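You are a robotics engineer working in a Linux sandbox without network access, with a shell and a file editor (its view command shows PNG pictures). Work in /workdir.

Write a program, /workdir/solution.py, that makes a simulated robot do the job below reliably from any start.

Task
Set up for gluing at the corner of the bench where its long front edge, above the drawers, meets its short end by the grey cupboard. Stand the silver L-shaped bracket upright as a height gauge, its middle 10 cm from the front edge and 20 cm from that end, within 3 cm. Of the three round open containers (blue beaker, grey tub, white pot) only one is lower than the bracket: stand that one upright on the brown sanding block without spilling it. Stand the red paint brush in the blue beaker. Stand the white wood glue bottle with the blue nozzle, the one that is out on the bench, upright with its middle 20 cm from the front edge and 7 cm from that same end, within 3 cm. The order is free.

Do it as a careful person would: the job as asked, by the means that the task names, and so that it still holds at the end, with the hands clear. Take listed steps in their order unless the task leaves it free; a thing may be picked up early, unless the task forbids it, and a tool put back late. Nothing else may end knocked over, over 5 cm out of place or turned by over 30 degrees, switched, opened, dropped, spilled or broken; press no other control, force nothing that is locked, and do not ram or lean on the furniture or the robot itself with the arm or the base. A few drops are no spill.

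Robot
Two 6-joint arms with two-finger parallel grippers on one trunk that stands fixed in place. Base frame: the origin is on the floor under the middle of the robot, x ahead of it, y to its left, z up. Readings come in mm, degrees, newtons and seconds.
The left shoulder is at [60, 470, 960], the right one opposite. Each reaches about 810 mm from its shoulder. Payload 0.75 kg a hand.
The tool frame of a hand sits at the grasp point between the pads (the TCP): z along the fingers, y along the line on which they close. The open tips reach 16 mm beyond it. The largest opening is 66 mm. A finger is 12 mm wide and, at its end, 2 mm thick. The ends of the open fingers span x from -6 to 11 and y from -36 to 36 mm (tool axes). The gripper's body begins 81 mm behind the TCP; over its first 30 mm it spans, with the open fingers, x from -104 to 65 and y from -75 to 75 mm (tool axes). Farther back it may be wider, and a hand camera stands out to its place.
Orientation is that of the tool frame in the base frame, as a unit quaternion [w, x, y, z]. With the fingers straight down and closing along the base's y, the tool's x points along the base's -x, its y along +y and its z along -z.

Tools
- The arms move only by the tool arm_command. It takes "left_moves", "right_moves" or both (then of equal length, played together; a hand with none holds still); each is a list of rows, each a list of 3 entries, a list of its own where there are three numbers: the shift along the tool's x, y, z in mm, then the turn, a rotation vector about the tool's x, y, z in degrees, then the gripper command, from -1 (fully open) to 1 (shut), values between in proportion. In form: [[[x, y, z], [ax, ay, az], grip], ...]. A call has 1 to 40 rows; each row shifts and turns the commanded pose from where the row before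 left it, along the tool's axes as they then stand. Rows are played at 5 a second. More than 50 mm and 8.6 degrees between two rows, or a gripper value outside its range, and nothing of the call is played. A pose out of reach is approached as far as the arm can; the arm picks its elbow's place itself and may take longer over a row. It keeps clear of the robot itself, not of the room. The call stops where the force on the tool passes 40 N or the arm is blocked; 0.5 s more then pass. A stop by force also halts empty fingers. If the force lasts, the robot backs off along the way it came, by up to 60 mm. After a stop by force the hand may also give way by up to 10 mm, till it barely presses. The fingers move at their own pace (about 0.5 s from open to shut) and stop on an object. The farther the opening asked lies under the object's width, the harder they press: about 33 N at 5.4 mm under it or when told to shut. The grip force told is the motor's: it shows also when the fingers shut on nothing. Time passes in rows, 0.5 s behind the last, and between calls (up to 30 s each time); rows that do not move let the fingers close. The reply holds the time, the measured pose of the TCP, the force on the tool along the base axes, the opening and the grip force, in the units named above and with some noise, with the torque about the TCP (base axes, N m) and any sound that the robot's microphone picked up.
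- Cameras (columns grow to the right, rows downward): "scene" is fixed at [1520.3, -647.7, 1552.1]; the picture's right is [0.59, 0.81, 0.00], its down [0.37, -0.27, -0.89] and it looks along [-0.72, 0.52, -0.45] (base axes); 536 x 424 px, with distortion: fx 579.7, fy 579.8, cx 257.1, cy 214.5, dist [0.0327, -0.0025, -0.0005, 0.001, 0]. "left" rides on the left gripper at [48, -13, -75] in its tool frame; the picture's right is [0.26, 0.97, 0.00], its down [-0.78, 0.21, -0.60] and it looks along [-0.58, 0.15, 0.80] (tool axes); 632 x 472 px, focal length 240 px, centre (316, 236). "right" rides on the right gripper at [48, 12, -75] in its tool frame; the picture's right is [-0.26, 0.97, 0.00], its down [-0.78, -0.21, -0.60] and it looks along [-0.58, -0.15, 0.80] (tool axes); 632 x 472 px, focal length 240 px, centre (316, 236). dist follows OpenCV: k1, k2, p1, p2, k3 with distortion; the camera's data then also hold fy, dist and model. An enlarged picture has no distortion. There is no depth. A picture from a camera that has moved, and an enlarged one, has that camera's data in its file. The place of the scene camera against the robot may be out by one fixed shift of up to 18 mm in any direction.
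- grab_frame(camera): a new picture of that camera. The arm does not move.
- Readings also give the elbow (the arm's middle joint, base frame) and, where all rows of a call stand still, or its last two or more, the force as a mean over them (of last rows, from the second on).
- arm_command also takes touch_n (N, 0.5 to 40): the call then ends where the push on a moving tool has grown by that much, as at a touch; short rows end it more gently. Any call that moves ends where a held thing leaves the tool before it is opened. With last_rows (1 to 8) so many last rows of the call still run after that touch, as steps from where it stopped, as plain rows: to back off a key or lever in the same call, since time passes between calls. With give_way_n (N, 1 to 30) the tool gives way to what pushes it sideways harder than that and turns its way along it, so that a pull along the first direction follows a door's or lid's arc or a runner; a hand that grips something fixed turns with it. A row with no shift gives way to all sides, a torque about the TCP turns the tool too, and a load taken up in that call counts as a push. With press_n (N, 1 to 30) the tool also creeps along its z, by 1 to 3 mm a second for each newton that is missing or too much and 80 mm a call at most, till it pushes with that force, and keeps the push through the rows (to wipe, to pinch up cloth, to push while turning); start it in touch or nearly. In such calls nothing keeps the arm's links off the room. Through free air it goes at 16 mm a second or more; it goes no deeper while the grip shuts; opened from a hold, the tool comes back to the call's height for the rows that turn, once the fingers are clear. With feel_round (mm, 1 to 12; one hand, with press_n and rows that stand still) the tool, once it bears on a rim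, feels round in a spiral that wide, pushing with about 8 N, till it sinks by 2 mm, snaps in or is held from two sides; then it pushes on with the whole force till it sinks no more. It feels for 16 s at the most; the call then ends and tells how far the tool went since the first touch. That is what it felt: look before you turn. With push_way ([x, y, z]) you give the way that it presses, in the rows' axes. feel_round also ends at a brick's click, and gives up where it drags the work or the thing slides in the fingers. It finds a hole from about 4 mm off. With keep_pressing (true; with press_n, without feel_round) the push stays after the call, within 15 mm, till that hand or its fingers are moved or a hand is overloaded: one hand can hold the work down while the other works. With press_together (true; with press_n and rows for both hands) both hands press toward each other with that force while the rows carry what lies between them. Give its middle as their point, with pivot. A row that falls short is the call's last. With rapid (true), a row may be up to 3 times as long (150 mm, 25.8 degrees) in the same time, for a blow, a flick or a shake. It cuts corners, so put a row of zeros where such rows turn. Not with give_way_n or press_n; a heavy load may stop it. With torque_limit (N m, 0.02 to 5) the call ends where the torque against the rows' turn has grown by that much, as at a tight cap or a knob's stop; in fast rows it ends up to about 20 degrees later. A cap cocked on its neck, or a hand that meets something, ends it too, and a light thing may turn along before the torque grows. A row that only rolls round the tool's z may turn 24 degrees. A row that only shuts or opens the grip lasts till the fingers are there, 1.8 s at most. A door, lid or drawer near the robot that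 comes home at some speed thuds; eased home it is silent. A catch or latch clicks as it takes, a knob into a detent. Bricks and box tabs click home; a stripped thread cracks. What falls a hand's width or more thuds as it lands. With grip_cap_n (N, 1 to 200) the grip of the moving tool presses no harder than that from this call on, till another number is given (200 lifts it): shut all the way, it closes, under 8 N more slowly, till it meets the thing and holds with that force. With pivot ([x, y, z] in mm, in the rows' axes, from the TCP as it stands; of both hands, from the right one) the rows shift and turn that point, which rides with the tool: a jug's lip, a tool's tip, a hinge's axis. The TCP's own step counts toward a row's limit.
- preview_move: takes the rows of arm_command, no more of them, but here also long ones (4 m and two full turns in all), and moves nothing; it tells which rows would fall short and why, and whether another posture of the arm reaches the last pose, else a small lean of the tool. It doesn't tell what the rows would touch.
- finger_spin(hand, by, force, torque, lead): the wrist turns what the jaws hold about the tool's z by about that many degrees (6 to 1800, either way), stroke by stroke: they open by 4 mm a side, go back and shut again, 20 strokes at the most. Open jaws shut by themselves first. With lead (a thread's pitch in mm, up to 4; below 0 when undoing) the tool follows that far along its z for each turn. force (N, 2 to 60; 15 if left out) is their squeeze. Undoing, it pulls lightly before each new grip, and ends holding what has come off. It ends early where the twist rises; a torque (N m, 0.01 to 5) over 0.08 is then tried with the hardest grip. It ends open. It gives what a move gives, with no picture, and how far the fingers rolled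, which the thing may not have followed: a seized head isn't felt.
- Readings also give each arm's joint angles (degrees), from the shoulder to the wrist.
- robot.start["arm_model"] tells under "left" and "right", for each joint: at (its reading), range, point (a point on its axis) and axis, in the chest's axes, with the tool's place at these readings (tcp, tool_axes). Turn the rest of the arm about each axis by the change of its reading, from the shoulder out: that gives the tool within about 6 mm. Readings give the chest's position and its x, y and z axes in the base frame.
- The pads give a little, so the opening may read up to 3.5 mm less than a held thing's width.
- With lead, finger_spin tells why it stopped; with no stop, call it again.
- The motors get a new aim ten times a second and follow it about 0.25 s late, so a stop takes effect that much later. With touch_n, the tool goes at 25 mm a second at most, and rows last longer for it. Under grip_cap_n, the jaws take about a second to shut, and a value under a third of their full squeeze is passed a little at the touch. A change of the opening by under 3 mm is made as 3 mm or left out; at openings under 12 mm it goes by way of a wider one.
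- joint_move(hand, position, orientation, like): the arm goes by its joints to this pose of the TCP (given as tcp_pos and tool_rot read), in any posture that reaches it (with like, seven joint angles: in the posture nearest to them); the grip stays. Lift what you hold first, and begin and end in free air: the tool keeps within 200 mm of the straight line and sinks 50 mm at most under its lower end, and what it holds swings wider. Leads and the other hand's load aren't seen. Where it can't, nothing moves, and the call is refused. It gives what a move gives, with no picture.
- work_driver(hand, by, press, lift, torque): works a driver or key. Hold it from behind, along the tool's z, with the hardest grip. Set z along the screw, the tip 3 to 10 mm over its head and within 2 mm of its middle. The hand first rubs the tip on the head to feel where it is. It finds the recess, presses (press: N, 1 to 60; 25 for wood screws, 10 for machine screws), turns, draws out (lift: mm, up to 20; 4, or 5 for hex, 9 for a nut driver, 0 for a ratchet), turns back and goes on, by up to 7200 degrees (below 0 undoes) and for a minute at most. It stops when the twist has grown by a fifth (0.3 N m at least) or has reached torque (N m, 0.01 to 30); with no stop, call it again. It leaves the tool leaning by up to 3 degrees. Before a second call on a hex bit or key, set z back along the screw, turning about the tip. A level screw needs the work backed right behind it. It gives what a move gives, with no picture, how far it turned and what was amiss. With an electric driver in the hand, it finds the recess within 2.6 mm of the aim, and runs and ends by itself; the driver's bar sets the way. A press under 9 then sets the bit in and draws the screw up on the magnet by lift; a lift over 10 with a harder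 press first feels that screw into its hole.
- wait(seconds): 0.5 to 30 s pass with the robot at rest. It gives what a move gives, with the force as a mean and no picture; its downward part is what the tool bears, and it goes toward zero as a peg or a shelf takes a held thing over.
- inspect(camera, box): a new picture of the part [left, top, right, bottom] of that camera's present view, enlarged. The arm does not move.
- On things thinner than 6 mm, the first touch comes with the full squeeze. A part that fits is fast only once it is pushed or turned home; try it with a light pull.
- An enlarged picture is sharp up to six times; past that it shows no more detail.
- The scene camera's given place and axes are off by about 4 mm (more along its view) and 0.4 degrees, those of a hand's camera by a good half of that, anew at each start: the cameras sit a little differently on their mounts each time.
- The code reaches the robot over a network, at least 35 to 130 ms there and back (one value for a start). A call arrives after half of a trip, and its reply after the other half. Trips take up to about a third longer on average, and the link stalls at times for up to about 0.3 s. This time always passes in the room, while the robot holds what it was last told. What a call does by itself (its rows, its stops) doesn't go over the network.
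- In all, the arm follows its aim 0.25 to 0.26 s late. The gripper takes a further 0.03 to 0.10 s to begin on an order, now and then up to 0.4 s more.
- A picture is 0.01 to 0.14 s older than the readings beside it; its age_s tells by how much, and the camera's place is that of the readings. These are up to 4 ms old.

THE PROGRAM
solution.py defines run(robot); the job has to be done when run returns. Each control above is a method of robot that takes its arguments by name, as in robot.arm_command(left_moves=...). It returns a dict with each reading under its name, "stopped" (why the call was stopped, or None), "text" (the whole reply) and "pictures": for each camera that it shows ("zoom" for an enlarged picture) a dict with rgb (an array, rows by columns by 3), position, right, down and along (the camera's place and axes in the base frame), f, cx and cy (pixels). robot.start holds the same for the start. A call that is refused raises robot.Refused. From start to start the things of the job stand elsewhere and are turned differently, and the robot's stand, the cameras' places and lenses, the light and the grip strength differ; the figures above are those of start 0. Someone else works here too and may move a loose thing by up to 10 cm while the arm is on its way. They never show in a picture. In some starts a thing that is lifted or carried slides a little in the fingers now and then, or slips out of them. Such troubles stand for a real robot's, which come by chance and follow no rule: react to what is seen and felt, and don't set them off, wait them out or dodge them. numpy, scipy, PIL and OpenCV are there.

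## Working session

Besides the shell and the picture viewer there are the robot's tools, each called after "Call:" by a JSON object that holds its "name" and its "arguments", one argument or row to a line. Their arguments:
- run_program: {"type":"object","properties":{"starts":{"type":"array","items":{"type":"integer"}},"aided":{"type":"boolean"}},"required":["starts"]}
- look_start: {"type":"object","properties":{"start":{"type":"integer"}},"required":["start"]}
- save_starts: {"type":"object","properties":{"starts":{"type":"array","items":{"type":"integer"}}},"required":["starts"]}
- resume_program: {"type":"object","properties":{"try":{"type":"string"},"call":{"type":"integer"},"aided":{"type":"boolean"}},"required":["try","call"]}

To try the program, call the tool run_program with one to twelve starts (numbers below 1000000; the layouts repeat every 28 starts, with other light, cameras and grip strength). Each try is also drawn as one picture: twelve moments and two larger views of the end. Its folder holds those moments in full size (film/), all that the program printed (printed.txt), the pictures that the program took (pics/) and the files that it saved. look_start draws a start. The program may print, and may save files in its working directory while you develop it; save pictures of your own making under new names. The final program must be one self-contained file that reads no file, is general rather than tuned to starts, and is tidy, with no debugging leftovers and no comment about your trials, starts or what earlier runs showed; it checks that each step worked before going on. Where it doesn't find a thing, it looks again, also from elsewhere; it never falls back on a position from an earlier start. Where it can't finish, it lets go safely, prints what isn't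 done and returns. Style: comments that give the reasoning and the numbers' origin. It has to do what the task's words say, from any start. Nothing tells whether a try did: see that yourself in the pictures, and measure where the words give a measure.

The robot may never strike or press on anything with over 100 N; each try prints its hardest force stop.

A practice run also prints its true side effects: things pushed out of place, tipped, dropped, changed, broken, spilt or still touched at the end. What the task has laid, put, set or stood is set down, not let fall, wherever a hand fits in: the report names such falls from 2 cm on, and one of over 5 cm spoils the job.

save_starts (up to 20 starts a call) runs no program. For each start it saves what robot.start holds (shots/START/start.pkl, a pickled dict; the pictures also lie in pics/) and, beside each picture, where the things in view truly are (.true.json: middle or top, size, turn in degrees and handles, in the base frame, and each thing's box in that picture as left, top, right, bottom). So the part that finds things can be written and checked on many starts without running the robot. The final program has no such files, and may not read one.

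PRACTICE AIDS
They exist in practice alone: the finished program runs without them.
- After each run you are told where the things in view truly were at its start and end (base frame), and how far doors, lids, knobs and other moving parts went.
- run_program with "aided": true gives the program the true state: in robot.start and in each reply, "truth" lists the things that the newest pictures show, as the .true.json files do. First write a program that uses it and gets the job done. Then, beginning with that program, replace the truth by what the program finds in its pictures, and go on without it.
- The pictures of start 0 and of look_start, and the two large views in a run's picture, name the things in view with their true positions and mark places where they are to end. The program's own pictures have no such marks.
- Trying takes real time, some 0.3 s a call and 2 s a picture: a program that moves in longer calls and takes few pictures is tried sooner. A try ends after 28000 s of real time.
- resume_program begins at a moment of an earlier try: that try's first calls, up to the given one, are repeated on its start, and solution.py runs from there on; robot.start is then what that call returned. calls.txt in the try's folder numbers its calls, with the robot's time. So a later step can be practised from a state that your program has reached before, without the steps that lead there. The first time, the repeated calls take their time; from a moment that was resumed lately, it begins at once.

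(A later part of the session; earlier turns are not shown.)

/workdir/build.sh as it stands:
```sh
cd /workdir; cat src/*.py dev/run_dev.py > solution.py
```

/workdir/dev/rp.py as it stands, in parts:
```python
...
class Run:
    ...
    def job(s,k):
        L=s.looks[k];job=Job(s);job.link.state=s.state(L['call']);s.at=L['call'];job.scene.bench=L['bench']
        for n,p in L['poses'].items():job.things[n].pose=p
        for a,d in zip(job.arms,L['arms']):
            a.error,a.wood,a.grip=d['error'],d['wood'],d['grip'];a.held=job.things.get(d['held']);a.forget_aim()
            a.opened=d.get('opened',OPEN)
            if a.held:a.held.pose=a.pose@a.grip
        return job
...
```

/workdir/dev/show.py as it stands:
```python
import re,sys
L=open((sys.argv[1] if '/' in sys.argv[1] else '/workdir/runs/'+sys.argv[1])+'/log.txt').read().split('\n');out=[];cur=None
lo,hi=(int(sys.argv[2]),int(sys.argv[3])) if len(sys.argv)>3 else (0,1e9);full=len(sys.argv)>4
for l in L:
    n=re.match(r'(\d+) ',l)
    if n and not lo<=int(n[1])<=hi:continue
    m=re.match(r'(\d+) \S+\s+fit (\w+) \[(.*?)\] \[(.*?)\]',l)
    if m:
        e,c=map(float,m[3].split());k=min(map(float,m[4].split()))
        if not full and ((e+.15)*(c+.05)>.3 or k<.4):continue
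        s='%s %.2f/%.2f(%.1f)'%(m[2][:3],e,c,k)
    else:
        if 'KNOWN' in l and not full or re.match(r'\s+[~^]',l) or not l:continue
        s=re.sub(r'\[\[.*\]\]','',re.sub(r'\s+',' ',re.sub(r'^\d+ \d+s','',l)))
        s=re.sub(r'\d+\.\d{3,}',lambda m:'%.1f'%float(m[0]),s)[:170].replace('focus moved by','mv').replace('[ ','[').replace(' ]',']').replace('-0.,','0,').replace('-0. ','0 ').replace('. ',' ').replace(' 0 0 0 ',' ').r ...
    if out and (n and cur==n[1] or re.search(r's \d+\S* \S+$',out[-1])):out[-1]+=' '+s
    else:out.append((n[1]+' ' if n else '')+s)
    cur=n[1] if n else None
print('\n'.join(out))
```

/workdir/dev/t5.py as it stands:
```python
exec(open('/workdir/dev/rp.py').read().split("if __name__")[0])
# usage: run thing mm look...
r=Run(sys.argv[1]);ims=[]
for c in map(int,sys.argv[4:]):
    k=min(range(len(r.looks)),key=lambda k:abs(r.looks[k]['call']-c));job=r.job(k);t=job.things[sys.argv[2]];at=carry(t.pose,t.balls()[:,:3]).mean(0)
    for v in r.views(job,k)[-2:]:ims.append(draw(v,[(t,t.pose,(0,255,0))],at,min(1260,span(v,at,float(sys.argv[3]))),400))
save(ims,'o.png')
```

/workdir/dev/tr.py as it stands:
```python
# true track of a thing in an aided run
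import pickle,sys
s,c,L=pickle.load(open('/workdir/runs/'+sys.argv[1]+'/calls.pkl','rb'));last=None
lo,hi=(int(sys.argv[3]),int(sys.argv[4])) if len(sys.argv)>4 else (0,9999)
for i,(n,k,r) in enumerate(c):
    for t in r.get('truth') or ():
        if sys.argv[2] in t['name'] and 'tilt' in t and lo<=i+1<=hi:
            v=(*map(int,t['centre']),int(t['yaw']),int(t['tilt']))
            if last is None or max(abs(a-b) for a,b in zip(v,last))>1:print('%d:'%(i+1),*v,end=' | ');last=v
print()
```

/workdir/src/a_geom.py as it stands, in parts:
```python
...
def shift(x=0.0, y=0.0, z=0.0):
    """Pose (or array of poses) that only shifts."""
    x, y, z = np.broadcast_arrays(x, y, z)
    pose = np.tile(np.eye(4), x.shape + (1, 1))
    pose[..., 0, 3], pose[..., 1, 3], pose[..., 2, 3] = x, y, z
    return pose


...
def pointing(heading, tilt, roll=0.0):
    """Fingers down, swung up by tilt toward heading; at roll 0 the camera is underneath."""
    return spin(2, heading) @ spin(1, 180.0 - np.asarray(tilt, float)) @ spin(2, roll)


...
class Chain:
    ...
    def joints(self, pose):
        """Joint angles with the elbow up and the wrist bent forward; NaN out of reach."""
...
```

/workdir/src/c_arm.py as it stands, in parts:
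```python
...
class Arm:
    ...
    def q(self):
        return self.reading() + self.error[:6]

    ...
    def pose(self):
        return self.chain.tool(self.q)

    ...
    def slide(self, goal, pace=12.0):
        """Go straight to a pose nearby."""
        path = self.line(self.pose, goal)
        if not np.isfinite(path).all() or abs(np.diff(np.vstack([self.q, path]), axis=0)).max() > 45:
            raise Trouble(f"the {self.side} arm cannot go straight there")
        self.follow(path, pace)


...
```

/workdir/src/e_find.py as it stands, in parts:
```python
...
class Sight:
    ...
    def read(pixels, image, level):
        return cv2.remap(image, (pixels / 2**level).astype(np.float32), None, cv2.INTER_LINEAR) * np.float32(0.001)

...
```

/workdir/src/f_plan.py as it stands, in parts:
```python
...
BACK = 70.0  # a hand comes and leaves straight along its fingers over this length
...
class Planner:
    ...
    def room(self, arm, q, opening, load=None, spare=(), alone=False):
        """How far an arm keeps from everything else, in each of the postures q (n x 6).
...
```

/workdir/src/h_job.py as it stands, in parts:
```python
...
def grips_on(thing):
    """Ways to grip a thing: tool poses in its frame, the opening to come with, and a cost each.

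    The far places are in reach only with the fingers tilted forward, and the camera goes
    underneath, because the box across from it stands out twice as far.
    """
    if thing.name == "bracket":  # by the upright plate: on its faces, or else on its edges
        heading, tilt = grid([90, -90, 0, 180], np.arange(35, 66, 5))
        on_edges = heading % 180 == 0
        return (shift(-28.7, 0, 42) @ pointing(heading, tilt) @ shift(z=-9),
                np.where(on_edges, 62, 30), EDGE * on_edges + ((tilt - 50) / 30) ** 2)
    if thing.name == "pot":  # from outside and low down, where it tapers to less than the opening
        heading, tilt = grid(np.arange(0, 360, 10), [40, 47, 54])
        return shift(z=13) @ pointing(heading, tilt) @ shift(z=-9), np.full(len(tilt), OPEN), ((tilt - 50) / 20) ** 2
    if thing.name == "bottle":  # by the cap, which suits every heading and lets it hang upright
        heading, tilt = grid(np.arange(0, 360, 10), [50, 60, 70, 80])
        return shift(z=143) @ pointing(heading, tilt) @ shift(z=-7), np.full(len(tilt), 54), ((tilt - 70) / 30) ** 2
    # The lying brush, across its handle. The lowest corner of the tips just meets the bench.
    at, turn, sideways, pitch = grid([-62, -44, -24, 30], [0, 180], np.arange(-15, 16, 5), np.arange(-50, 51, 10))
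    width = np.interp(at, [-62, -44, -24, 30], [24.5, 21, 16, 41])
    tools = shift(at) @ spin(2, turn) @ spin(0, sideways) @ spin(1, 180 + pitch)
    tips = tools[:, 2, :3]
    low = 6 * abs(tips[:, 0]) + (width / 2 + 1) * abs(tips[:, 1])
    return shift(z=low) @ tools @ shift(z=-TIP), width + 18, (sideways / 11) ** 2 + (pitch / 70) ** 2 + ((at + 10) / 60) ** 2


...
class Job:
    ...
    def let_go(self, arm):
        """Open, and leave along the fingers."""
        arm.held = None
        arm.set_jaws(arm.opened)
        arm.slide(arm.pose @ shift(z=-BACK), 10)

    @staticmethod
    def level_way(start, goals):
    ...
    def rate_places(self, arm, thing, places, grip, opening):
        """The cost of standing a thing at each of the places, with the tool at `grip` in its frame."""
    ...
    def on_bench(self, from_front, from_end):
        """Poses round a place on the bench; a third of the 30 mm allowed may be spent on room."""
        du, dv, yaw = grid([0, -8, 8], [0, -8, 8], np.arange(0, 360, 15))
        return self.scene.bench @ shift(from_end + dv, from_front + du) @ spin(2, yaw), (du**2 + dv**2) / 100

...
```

```bash
cd /workdir && sh build.sh; python3 dev/show.py 013_start0 186 211; python3 dev/tr.py 013_start0 'pot' ; python3 dev/tr.py 013_start0 'block'; python3 dev/show.py 013_start6 195 240; python3 dev/tr.py 013_start6 'paint'
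```

```text
186 s 0 0.5 mv [2.3 -0.8 0.]
191 closed 58.1 19.2 [0.2 -3 1.7 0.2 -0.1 -0.2]
197 in hand [1.4 -5.5 2.5 -3.7 1.5 0.] gap -16.0 place pot 0.0
202 in hand [1.1 -1.8 1 -2 0.9 0.] gap -16.1 mv [-2.9 -0.9 -2.5]
205 down [0.6 -2.9 1.5] [-2.4, 3.0, 6.0]
211 mv [2.3 9.6 0.] STEP brush
1: 436 97 870 -128 0 | 185: 437 95 870 -126 0 | 191: 435 96 870 -125 0 | 192: 433 98 882 -125 1 | 193: 433 97 891 -125 0 | 198: 368 -47 922 -125 2 | 203: 370 -47 914 -125 3 | 204: 370 -49 912 -125 3 | 205: 370 -51 901 -125 2 | 206: 371 -50 900 -125 0 | 207: 373 -45 900 -122 0 | 
1: 368 -50 865 -46 0 | 207: 371 -46 865 -43 0 | 
196 in hand [0 0.5 -1.3 0.8 2.5 0.2] gap 7.1
198 s 0 1.5 in hand [2.8 -0.3 -0.2 -1.1 -3.1 0.3] gap 8.3
203 closed 10.6 33.2 [-0.2 3.1 -0.6 0.9 -0.1 -1.7]
208 in hand [-0.7 0.2 -5.6 -1.6 1.1 -0.1] gap -2.1
209 dip left 0.01
215 in hand [0 -2.5 -2.8 -3.5 0.5 -1.3] gap -1.7 mv [-1.1 1.9 0.]
219 down [-8 -0.8 -2 0 -1.4 0.4] [-4.0, 4.4, 10.5]
225 mv [4.8 13.5 -5.3 17.4 -7.1 -8.2] pot 0.34/0.23(0.5) DOUBT pot TROUBLE Moved the brush has moved
227 STEP bottle grip bottle left 0.0 54 [6 30 85 88 41 -106.]  at -4 side 0 pitch -28
229 s 70.0 3.2 mv [-1.6 -0.2 -1.6]
238 s 28 1.8
1: 651 -161 857 -136 0 | 168: 651 -161 857 -136 2 | 169: 649 -163 866 -136 2 | 170: 650 -162 875 -136 2 | 175: 581 -102 968 -2 85 | 176: 565 -75 961 -8 83 | 177: 562 -75 953 -8 82 | 182: 562 -75 951 -8 82 | 183: 561 -74 949 -7 82 | 192: 561 -74 947 -7 82 | 204: 561 -73 947 -5 81 | 210: 576 112 1021 92 61 | 211: 577 93 1032 -36 90 | 212: 577 93 1038 -37 91 | 213: 578 93 1040 -36 91 | 216: 577 98 1028 -44 91 | 217: 573 98 953 -50 91 | 218: 575 78 940 88 78 | 219: 575 77 940 88 76 | 220: 574 71 937 88 69 | 221: 564 72 936 63 68 | 
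```

```bash
cd /workdir && python3 - <<'EOF'
p='src/h_job.py';s=open(p).read()
s=s.replace('return shift(z=13) @ pointing(heading, tilt)','return shift(z=15) @ pointing(heading, tilt)')
s=s.replace('''        """Open, and leave along the fingers."""''','''        """Open, and leave along the fingers; a little higher, as the soft arm sags when it turns back."""''').replace('''        arm.slide(arm.pose @ shift(z=-BACK), 10)

    @static''','''        arm.slide(shift(z=10) @ arm.pose @ shift(z=-BACK), 10)

    @static''')
open(p,'w').write(s)
EOF
grep -n "shift(z=10) @ arm.pose" src/h_job.py; sh build.sh; rm -rf runs/003* runs/004* runs/005* runs/006* runs/010*
```

```text
150:        arm.slide(shift(z=10) @ arm.pose @ shift(z=-BACK), 10)
```

Call:
{"name": "run_program", "arguments": {
  "starts": [0,2,3,4,7,8],
  "aided": true
}}

```text
start 0: the program ran to its end; ended at 345 s after 277 calls; force stops 0; side effects: none; picture: runs/014_start0/film.png
truly, at the start (base frame, mm): angle bracket middle [585.0, 124.0, 880.0], turned 30.0 degrees; workbench top top [1204.0, -352.0, 850.0], turned -135.0 degrees; glue pot middle [436.0, 97.0, 870.0], turned -128.0 degrees; sanding block middle [368.0, -50.0, 865.0], turned -46.0 degrees; paint brush middle [747.0, -239.0, 857.0], turned -160.0 degrees; water beaker middle [617.0, 31.0, 890.0], turned -103.0 degrees; glue bottle middle [694.0, 148.0, 937.0], turned -33.0 degrees; hand vacuum power button middle [280.0, 877.0, 952.0], slid to -0.0 (shut 0.0, open 2.0); frontless drawer box middle [459.0, 672.0, 863.0], turned -135.0 degrees; hand vacuum middle [214.0, 923.0, 876.0], turned -35.0 degrees
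truly, at the end (base frame, mm): angle bracket middle [499.0, -71.0, 880.0], turned -59.0 degrees; workbench top top [1204.0, -352.0, 850.0], turned -135.0 degrees; glue pot middle [370.0, -50.0, 900.0], turned -128.0 degrees; sanding block middle [368.0, -50.0, 865.0], turned -46.0 degrees; paint brush middle [611.0, 9.0, 936.0], turned 75.0 degrees; water beaker middle [617.0, 31.0, 890.0], turned -103.0 degrees; glue bottle middle [476.0, 92.0, 937.0], turned -26.0 degrees; drawer box right wheel middle [451.0, 471.0, 842.0], turned to 0.0 degrees (shut 0.0, open 360.0); glue tub middle [665.0, -71.0, 893.0], turned -135.0 degrees; frontless drawer box middle [459.0, 672.0, 863.0], turned -135.0 degrees
truly, parts that move: hand vacuum power button slides from 0 (shut) to 2 (open) mm: -0 at the start, -0 to -0 on the way, -0 at the end; mirror panel turns from 0 (shut) to 50 (open) degrees: 0 at the start, 0 to 0 on the way, 0 at the end; mirror light key slides from 0 (shut) to 3 (open) mm: -0 at the start, -0 to -0 on the way, -0 at the end; drawer box right wheel turns from 0 (shut) to 360 (open) degrees: 0 at the start, 0 to 0 on the way, 0 at the end; right cam lock turns from 0 (shut) to 185 (open) degrees: 0 at the start, 0 to 0 on the way, 0 at the end
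done|['bracket', 'pot', 'brush', 'bottle']|73 the bracket has moved

start 2: the program ran to its end; ended at 319 s after 255 calls; force stops 0; side effects: none; picture: runs/014_start2/film.png
truly, at the start (base frame, mm): angle bracket middle [498.0, 180.0, 880.0], turned 145.0 degrees; workbench top top [1168.0, -317.0, 850.0], turned -135.0 degrees; glue pot middle [448.0, 129.0, 870.0], turned -44.0 degrees; sanding block middle [358.0, 67.0, 865.0], turned 121.0 degrees; paint brush middle [690.0, -266.0, 857.0], turned 102.0 degrees; water beaker middle [539.0, 38.0, 890.0], turned 159.0 degrees; glue bottle middle [685.0, 125.0, 937.0], turned 62.0 degrees; glue tub middle [629.0, -35.0, 893.0], turned -135.0 degrees
truly, at the end (base frame, mm): angle bracket middle [460.0, -31.0, 880.0], turned 136.0 degrees; workbench top top [1168.0, -317.0, 850.0], turned -135.0 degrees; glue pot middle [361.0, 62.0, 900.0], turned -67.0 degrees; sanding block middle [359.0, 67.0, 865.0], turned 121.0 degrees; paint brush middle [532.0, 14.0, 936.0], turned 75.0 degrees; water beaker middle [539.0, 36.0, 890.0], turned 160.0 degrees; glue bottle middle [443.0, 129.0, 937.0], turned -2.0 degrees; drawer box right wheel middle [416.0, 506.0, 842.0], turned to 0.0 degrees (shut 0.0, open 360.0); glue tub middle [629.0, -35.0, 893.0], turned -135.0 degrees
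truly, parts that move: drawer box right wheel turns from 0 (shut) to 360 (open) degrees: 0 at the start, 0 to 0 on the way, 0 at the end; mirror panel turns from 0 (shut) to 50 (open) degrees: 0 at the start, 0 to 0 on the way, 0 at the end; left bench drawer slides from 0 (shut) to 380 (open) mm: 0 at the start, 0 to 0 on the way, 0 at the end; mirror light key slides from 0 (shut) to 3 (open) mm: -0 at the start, -0 to -0 on the way, -0 at the end
done|['bracket', 'pot', 'brush', 'bottle']

start 3: the program ran to its end; ended at 728 s after 535 calls; force stops 0; side effects: none; picture: runs/014_start3/film.png
truly, at the start (base frame, mm): angle bracket middle [496.0, 231.0, 880.0], turned -92.0 degrees; workbench top top [1168.0, -317.0, 850.0], turned -135.0 degrees; glue pot middle [538.0, 148.0, 870.0], turned 40.0 degrees; sanding block middle [341.0, 58.0, 865.0], turned 34.0 degrees; paint brush middle [697.0, -231.0, 857.0], turned -78.0 degrees; water beaker middle [613.0, 76.0, 890.0], turned 43.0 degrees; glue bottle middle [657.0, 183.0, 937.0], turned 122.0 degrees; glue tub middle [629.0, -35.0, 893.0], turned -135.0 degrees; drawer box right wheel middle [416.0, 506.0, 842.0], turned to 0.0 degrees (shut 0.0, open 360.0)
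truly, at the end (base frame, mm): angle bracket middle [464.0, -36.0, 880.0], turned -105.0 degrees; workbench top top [1168.0, -317.0, 850.0], turned -135.0 degrees; glue pot middle [340.0, 63.0, 900.0], turned 7.0 degrees; sanding block middle [341.0, 58.0, 865.0], turned 34.0 degrees; paint brush middle [560.0, -198.0, 869.0], turned -109.0 degrees; water beaker middle [613.0, 76.0, 890.0], turned 43.0 degrees; glue bottle middle [442.0, 128.0, 937.0], turned 75.0 degrees; drawer box right wheel middle [416.0, 506.0, 842.0], turned to 0.0 degrees (shut 0.0, open 360.0); glue tub middle [629.0, -35.0, 893.0], turned -135.0 degrees; frontless drawer box middle [424.0, 707.0, 863.0], turned -135.0 degrees
truly, parts that move: drawer box right wheel turns from 0 (shut) to 360 (open) degrees: 0 at the start, 0 to 0 on the way, 0 at the end; mirror panel turns from 0 (shut) to 50 (open) degrees: 0 at the start, 0 to 0 on the way, 0 at the end; mirror light key slides from 0 (shut) to 3 (open) mm: -0 at the start, -0 to -0 on the way, -0 at the end; left bench drawer slides from 0 (shut) to 380 (open) mm: 0 at the start, 0 to 0 on the way, 0 at the end
done|['bracket', 'pot', 'bottle']|131 the pot has slid in the fingers|189 right arm stopped: stopped in row 17 (right hand): the held |262 the brush is no longer seen in its place|375 the brush is no longer seen in its place|446 the brush is no longer seen in its place|519 the brush has moved

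start 4: the program ran to its end; ended at 320 s after 247 calls; force stops 0; side effects: none; picture: runs/014_start4/film.png
truly, at the start (base frame, mm): angle bracket middle [522.0, 243.0, 880.0], turned 121.0 degrees; workbench top top [1168.0, -246.0, 850.0], turned -135.0 degrees; glue pot middle [433.0, 178.0, 870.0], turned 87.0 degrees; sanding block middle [325.0, 116.0, 865.0], turned 43.0 degrees; paint brush middle [624.0, -120.0, 857.0], turned -22.0 degrees; water beaker middle [537.0, 83.0, 890.0], turned 36.0 degrees; glue bottle middle [586.0, 326.0, 937.0], turned 17.0 degrees; drawer box right wheel middle [416.0, 577.0, 842.0], turned to 0.0 degrees (shut 0.0, open 360.0)
truly, at the end (base frame, mm): angle bracket middle [463.0, 34.0, 880.0], turned 85.0 degrees; workbench top top [1168.0, -246.0, 850.0], turned -135.0 degrees; glue pot middle [326.0, 122.0, 900.0], turned 67.0 degrees; sanding block middle [325.0, 116.0, 865.0], turned 43.0 degrees; paint brush middle [532.0, 59.0, 936.0], turned 77.0 degrees; water beaker middle [538.0, 82.0, 890.0], turned 37.0 degrees; glue bottle middle [442.0, 203.0, 937.0], turned -3.0 degrees; drawer box right wheel middle [416.0, 577.0, 842.0], turned to 0.0 degrees (shut 0.0, open 360.0)
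truly, parts that move: drawer box right wheel turns from 0 (shut) to 360 (open) degrees: 0 at the start, 0 to 0 on the way, 0 at the end; mirror panel turns from 0 (shut) to 50 (open) degrees: 0 at the start, 0 to 0 on the way, 0 at the end; left bench drawer slides from 0 (shut) to 380 (open) mm: 0 at the start, 0 to 0 on the way, 0 at the end; mirror light key slides from 0 (shut) to 3 (open) mm: -0 at the start, -0 to -0 on the way, -0 at the end
done|['bracket', 'pot', 'brush', 'bottle']

start 7: the program ran to its end; ended at 657 s after 491 calls; force stops 0; side effects: none; picture: runs/014_start7/film.png
truly, at the start (base frame, mm): angle bracket middle [538.0, 144.0, 880.0], turned 117.0 degrees; workbench top top [1168.0, -317.0, 850.0], turned -135.0 degrees; glue pot middle [432.0, 115.0, 870.0], turned 176.0 degrees; sanding block middle [322.0, 30.0, 865.0], turned -119.0 degrees; paint brush middle [587.0, -136.0, 857.0], turned 135.0 degrees; water beaker middle [646.0, 93.0, 890.0], turned 38.0 degrees; glue bottle middle [599.0, 226.0, 937.0], turned -75.0 degrees; hand vacuum power button middle [244.0, 912.0, 952.0], slid to -0.0 (shut 0.0, open 2.0); frontless drawer box middle [424.0, 707.0, 863.0], turned -135.0 degrees; hand vacuum middle [179.0, 958.0, 876.0], turned -35.0 degrees; drawer box right wheel middle [416.0, 506.0, 842.0], turned to 0.0 degrees (shut 0.0, open 360.0); glue tub middle [629.0, -35.0, 893.0], turned -135.0 degrees
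truly, at the end (base frame, mm): angle bracket middle [538.0, 144.0, 880.0], turned 117.0 degrees; workbench top top [1168.0, -317.0, 850.0], turned -135.0 degrees; glue pot middle [322.0, 30.0, 900.0], turned 156.0 degrees; sanding block middle [322.0, 30.0, 865.0], turned -119.0 degrees; paint brush middle [642.0, 71.0, 936.0], turned 79.0 degrees; water beaker middle [646.0, 93.0, 890.0], turned 38.0 degrees; glue bottle middle [443.0, 128.0, 937.0], turned -100.0 degrees; drawer box right wheel middle [416.0, 506.0, 842.0], turned to 0.0 degrees (shut 0.0, open 360.0); glue tub middle [629.0, -35.0, 893.0], turned -135.0 degrees; frontless drawer box middle [424.0, 707.0, 863.0], turned -135.0 degrees
truly, parts that move: hand vacuum power button slides from 0 (shut) to 2 (open) mm: -0 at the start, -0 to -0 on the way, -0 at the end; drawer box right wheel turns from 0 (shut) to 360 (open) degrees: 0 at the start, 0 to 0 on the way, 0 at the end; mirror panel turns from 0 (shut) to 50 (open) degrees: 0 at the start, 0 to 0 on the way, 0 at the end; mirror light key slides from 0 (shut) to 3 (open) mm: -0 at the start, -0 to -0 on the way, -0 at the end
done|['pot', 'brush', 'bottle']|66 no way to grip the bracket|129 no way to grip the bracket|237 the brush has moved|349 no way to grip the bracket|413 no way to grip the bracket

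start 8: the program ran to its end; ended at 414 s after 311 calls; force stops 0; side effects: none; picture: runs/014_start8/film.png
truly, at the start (base frame, mm): angle bracket middle [516.0, 246.0, 880.0], turned -66.0 degrees; workbench top top [1168.0, -317.0, 850.0], turned -135.0 degrees; glue pot middle [419.0, 140.0, 870.0], turned 137.0 degrees; sanding block middle [348.0, 57.0, 865.0], turned 99.0 degrees; paint brush middle [657.0, -262.0, 857.0], turned -137.0 degrees; water beaker middle [511.0, 46.0, 890.0], turned 164.0 degrees; glue bottle middle [705.0, 118.0, 937.0], turned 42.0 degrees; glue tub middle [629.0, -35.0, 893.0], turned -135.0 degrees; drawer box right wheel middle [416.0, 506.0, 842.0], turned to 0.0 degrees (shut 0.0, open 360.0)
truly, at the end (base frame, mm): angle bracket middle [461.0, -41.0, 880.0], turned -15.0 degrees; workbench top top [1168.0, -317.0, 850.0], turned -135.0 degrees; glue pot middle [350.0, 51.0, 900.0], turned 128.0 degrees; sanding block middle [348.0, 57.0, 865.0], turned 99.0 degrees; paint brush middle [517.0, 24.0, 936.0], turned 107.0 degrees; water beaker middle [511.0, 46.0, 890.0], turned 164.0 degrees; glue bottle middle [445.0, 127.0, 937.0], turned 72.0 degrees; drawer box right wheel middle [416.0, 506.0, 842.0], turned to 0.0 degrees (shut 0.0, open 360.0); glue tub middle [629.0, -35.0, 893.0], turned -135.0 degrees; frontless drawer box middle [424.0, 707.0, 863.0], turned -135.0 degrees
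truly, parts that move: drawer box right wheel turns from 0 (shut) to 360 (open) degrees: 0 at the start, 0 to 0 on the way, 0 at the end; mirror panel turns from 0 (shut) to 50 (open) degrees: 0 at the start, 0 to 0 on the way, 0 at the end; mirror light key slides from 0 (shut) to 3 (open) mm: -0 at the start, -0 to -0 on the way, -0 at the end
done|['bracket', 'pot', 'brush', 'bottle']|198 the bracket has moved
```

```bash
cd /workdir && cp solution.py sol_v2.py; python3 dev/show.py 014_start3 120 262; python3 dev/tr.py 014_start3 'paint';  python3 dev/tr.py 014_start3 'pot'; python3 dev/tr.py 014_start0 'bracket' 0 80; python3 dev/tr.py 014_start8 'bracket' 105 300; export OMP_NUM_THREADS=1 OPENBLAS_NUM_THREADS=1; python3 dev/t5.py 014_start3 brush 240 185 258
```

```text
120 closed 59.3 17.2 [0.2 1 -0.5 0.1 -0.3 0.3]
126 in hand [-0.1 -0.8 0.7 -0.3 -0.5 -0.] gap -19.3 place pot 0.01
131 in hand [2 -0.1 -6.9 -2.3 -0.4 -0.] gap -11.9 TROUBLE Moved the pot has slid in the fingers STEP pot place pot 0.0
136 in hand [-2 -0.1 -1.7 -3.2 -0.9 -0.] gap -9.8 mv [-1.1 2.7 0.3]
139 s 12 2.6 down [2 0.5 0.3] [-3.1, 3.1, 8.0]
146 mv [-1.6 1.6 0.] STEP brush
147 draw 1.82 [-100 20 0.] [18 44 67 0 27 0.]
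155 mv [0.1 -2.5 1.1] bra 0.50/0.31(0.8)
156 down [1.6 1.4 0.9] [7.1, 3.0, 9.0]
157 down [-95 16.4 1.3] [16.2, 7.9, 3.5]
163 mv [3.8 0.6 -0.8] bra 0.51/0.29(0.8) grip brush right 4.5 34.0 [18 49 55 31 71 -95.]  at -24 side 5 pitch -30
165 s 70.0 1.7 mv [-1.4 1.8 -0.4] bra 0.53/0.31(0.8)
171 s 28 1.9 mv [-0.1 -0.4 -0.] bra 0.52/0.33(0.8)
176 s 0 2.3 mv [0 0 -0.2] bra 0.51/0.30(0.8)
182 closed 18.6 32.9 [-1.9 -2.9 0 0.8 -0.7 -0.3]
188 in hand [0 0.6 -0.5 -0.7 -1.4 -0.6] gap 6.4 bra 0.48/0.32(0.8) handover 1.01 [210 70 90.] [29 35 81 67 66 133.]
189 STOP stopped in row ([-7.7, -2.5, -2.0], [21, 44, 60, 32, 68, -50]) TROUBLE Trouble right arm stopped: stopped in row 17 (right hand): the held thing left the tool; the commanded pose is now the measured one
255 bru 0.13/0.15(2.2) STEP brush grip brush right 3.83 34.0 [24 45 60 18 65 -61.]  at -24 side 0 pitch -20
258 s 70.0 4.5 bru 0.22/0.37(0.8) bru 0.23/0.39(0.8) TROUBLE Trouble the brush is no longer seen in its place
1: 697 -231 857 -78 0 | 156: 700 -230 857 -78 1 | 157: 603 -215 857 -79 2 | 158: 597 -215 857 -79 0 | 182: 600 -216 857 -77 0 | 183: 596 -219 860 -79 11 | 184: 601 -217 872 -79 12 | 189: 560 -198 869 -109 89 | 
1: 538 148 870 40 0 | 121: 537 147 881 40 1 | 122: 540 148 891 39 0 | 127: 343 61 913 7 6 | 132: 337 64 917 7 3 | 137: 339 62 915 7 2 | 140: 340 63 900 7 0 | 
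1: 585 124 880 30 0 | 68: 582 188 880 -19 0 | 
105: 464 -35 880 -90 0 | 193: 420 54 880 -90 0 | 234: 421 52 880 -90 0 | 235: 418 54 892 -90 1 | 236: 422 54 898 -90 0 | 241: 456 -40 905 -14 1 | 246: 457 -39 892 -14 1 | 247: 461 -42 880 -14 0 | 
```

View /workdir/o.png

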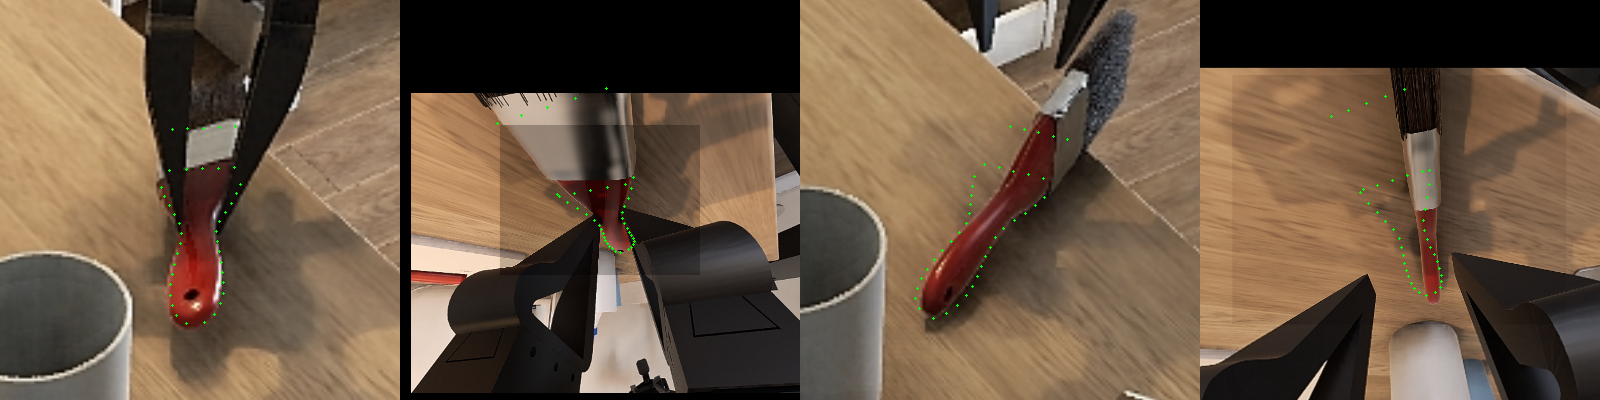

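```bash
cd /workdir
grep -E "KNOWN|^6[0-9] .*fit" runs/014_start7/log.txt | head -9 | cut -c1-200; export OMP_NUM_THREADS=1 OPENBLAS_NUM_THREADS=1; python3 - <<'EOF'
exec(open('/workdir/dev/rp.py').read().split("if __name__")[0])
r=Run('014_start7');job=r.job(1);b=job.things['bracket'];arm=job.left
tools,op,c=grips_on(b)
for k in range(0,14):
    P=b.pose@tools[k];q=arm.chain.joints(P)
    print(k,q.round(),[job.plan.room(arm,arm.chain.joints(P@shift(z=-z))[None],op[k],spare=[b]).round()[0] for z in(0,30,70)] if np.isfinite(q).all() else '',job.rate_places(arm,b,job.on_bench(100,200),tools[k],op[k]).min().round(1))
EOF
```

```text
66 95s    fit beaker [0.71 0.74] [7.63 9.59]
66 95s    fit block [0.58 0.89] [6.78 8.26]
66 95s    fit bottle [0.67 0.79] [7.02 8.88]
66 95s    fit tub [0.75 0.88] [7.73 9.55]
66 95s    fit brush [0.82 0.95] [5.78 5.09]
66 95s    fit pot [0.75 0.97] [6.79 7.79]
66 95s    fit bracket [0.2  0.99] [ 7.93 10.  ]
66 95s KNOWN bea 651,91,850/0 blo 327,29,850/60 bot 603,222,850/101 tub 631,-37,850/0 bru 592,-140,850/134 pot 436,114,850/0 bra 839,6,850/48
129 201s KNOWN bea 650,90,850/0 blo 327,28,850/61 bot 603,222,850/101 tub 632,-37,850/0 bru 592,-140,850/134 pot 436,113,850/0 bra 840,8,850/48
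0 [34. nan nan nan nan nan]  483.4
1 [34. nan nan nan nan nan]  483.4
2 [34. nan nan nan nan nan]  483.4
3 [34. nan nan nan nan nan]  483.4
4 [34. nan nan nan nan nan]  483.4
5 [34. nan nan nan nan nan]  483.9
6 [34. nan nan nan nan nan]  484.4
7 [31. nan nan nan nan nan]  483.4
8 [31. nan nan nan nan nan]  483.4
9 [31. nan nan nan nan nan]  483.4
10 [30. nan nan nan nan nan]  483.4
11 [30. nan nan nan nan nan]  483.4
12 [30. nan nan nan nan nan]  483.6
13 [30. nan nan nan nan nan]  485.8
```

```bash
cd /workdir && wc -l src/*.py dev/*.py && cat build.sh
```

```text
   145 src/a_geom.py
   124 src/b_things.py
   166 src/c_arm.py
   225 src/d_eyes.py
   176 src/e_find.py
    99 src/f_plan.py
   141 src/g_scene.py
   431 src/h_job.py
    10 dev/an1.py
    15 dev/an2.py
   110 dev/ba.py
    30 dev/base0.py
    13 dev/c1.py
     6 dev/conv7.py
    37 dev/design.py
    61 dev/design2.py
    11 dev/f1.py
    11 dev/f2.py
    30 dev/fake.py
    51 dev/k0.py
    21 dev/kin0.py
     3 dev/lib.py
    36 dev/off.py
    26 dev/reg0.py
    63 dev/reg1.py
    78 dev/rp.py
    40 dev/run_dev.py
    24 dev/run_survey.py
    19 dev/show.py
     8 dev/t1.py
    27 dev/t2.py
     9 dev/t3.py
    10 dev/t4.py
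     7 dev/t5.py
     6 dev/t6.py
     8 dev/tab.py
    16 dev/tab2.py
    10 dev/tr.py
     6 dev/v1.py
    23 dev/v2.py
  2332 total
cd /workdir; cat src/*.py dev/run_dev.py > solution.py
```

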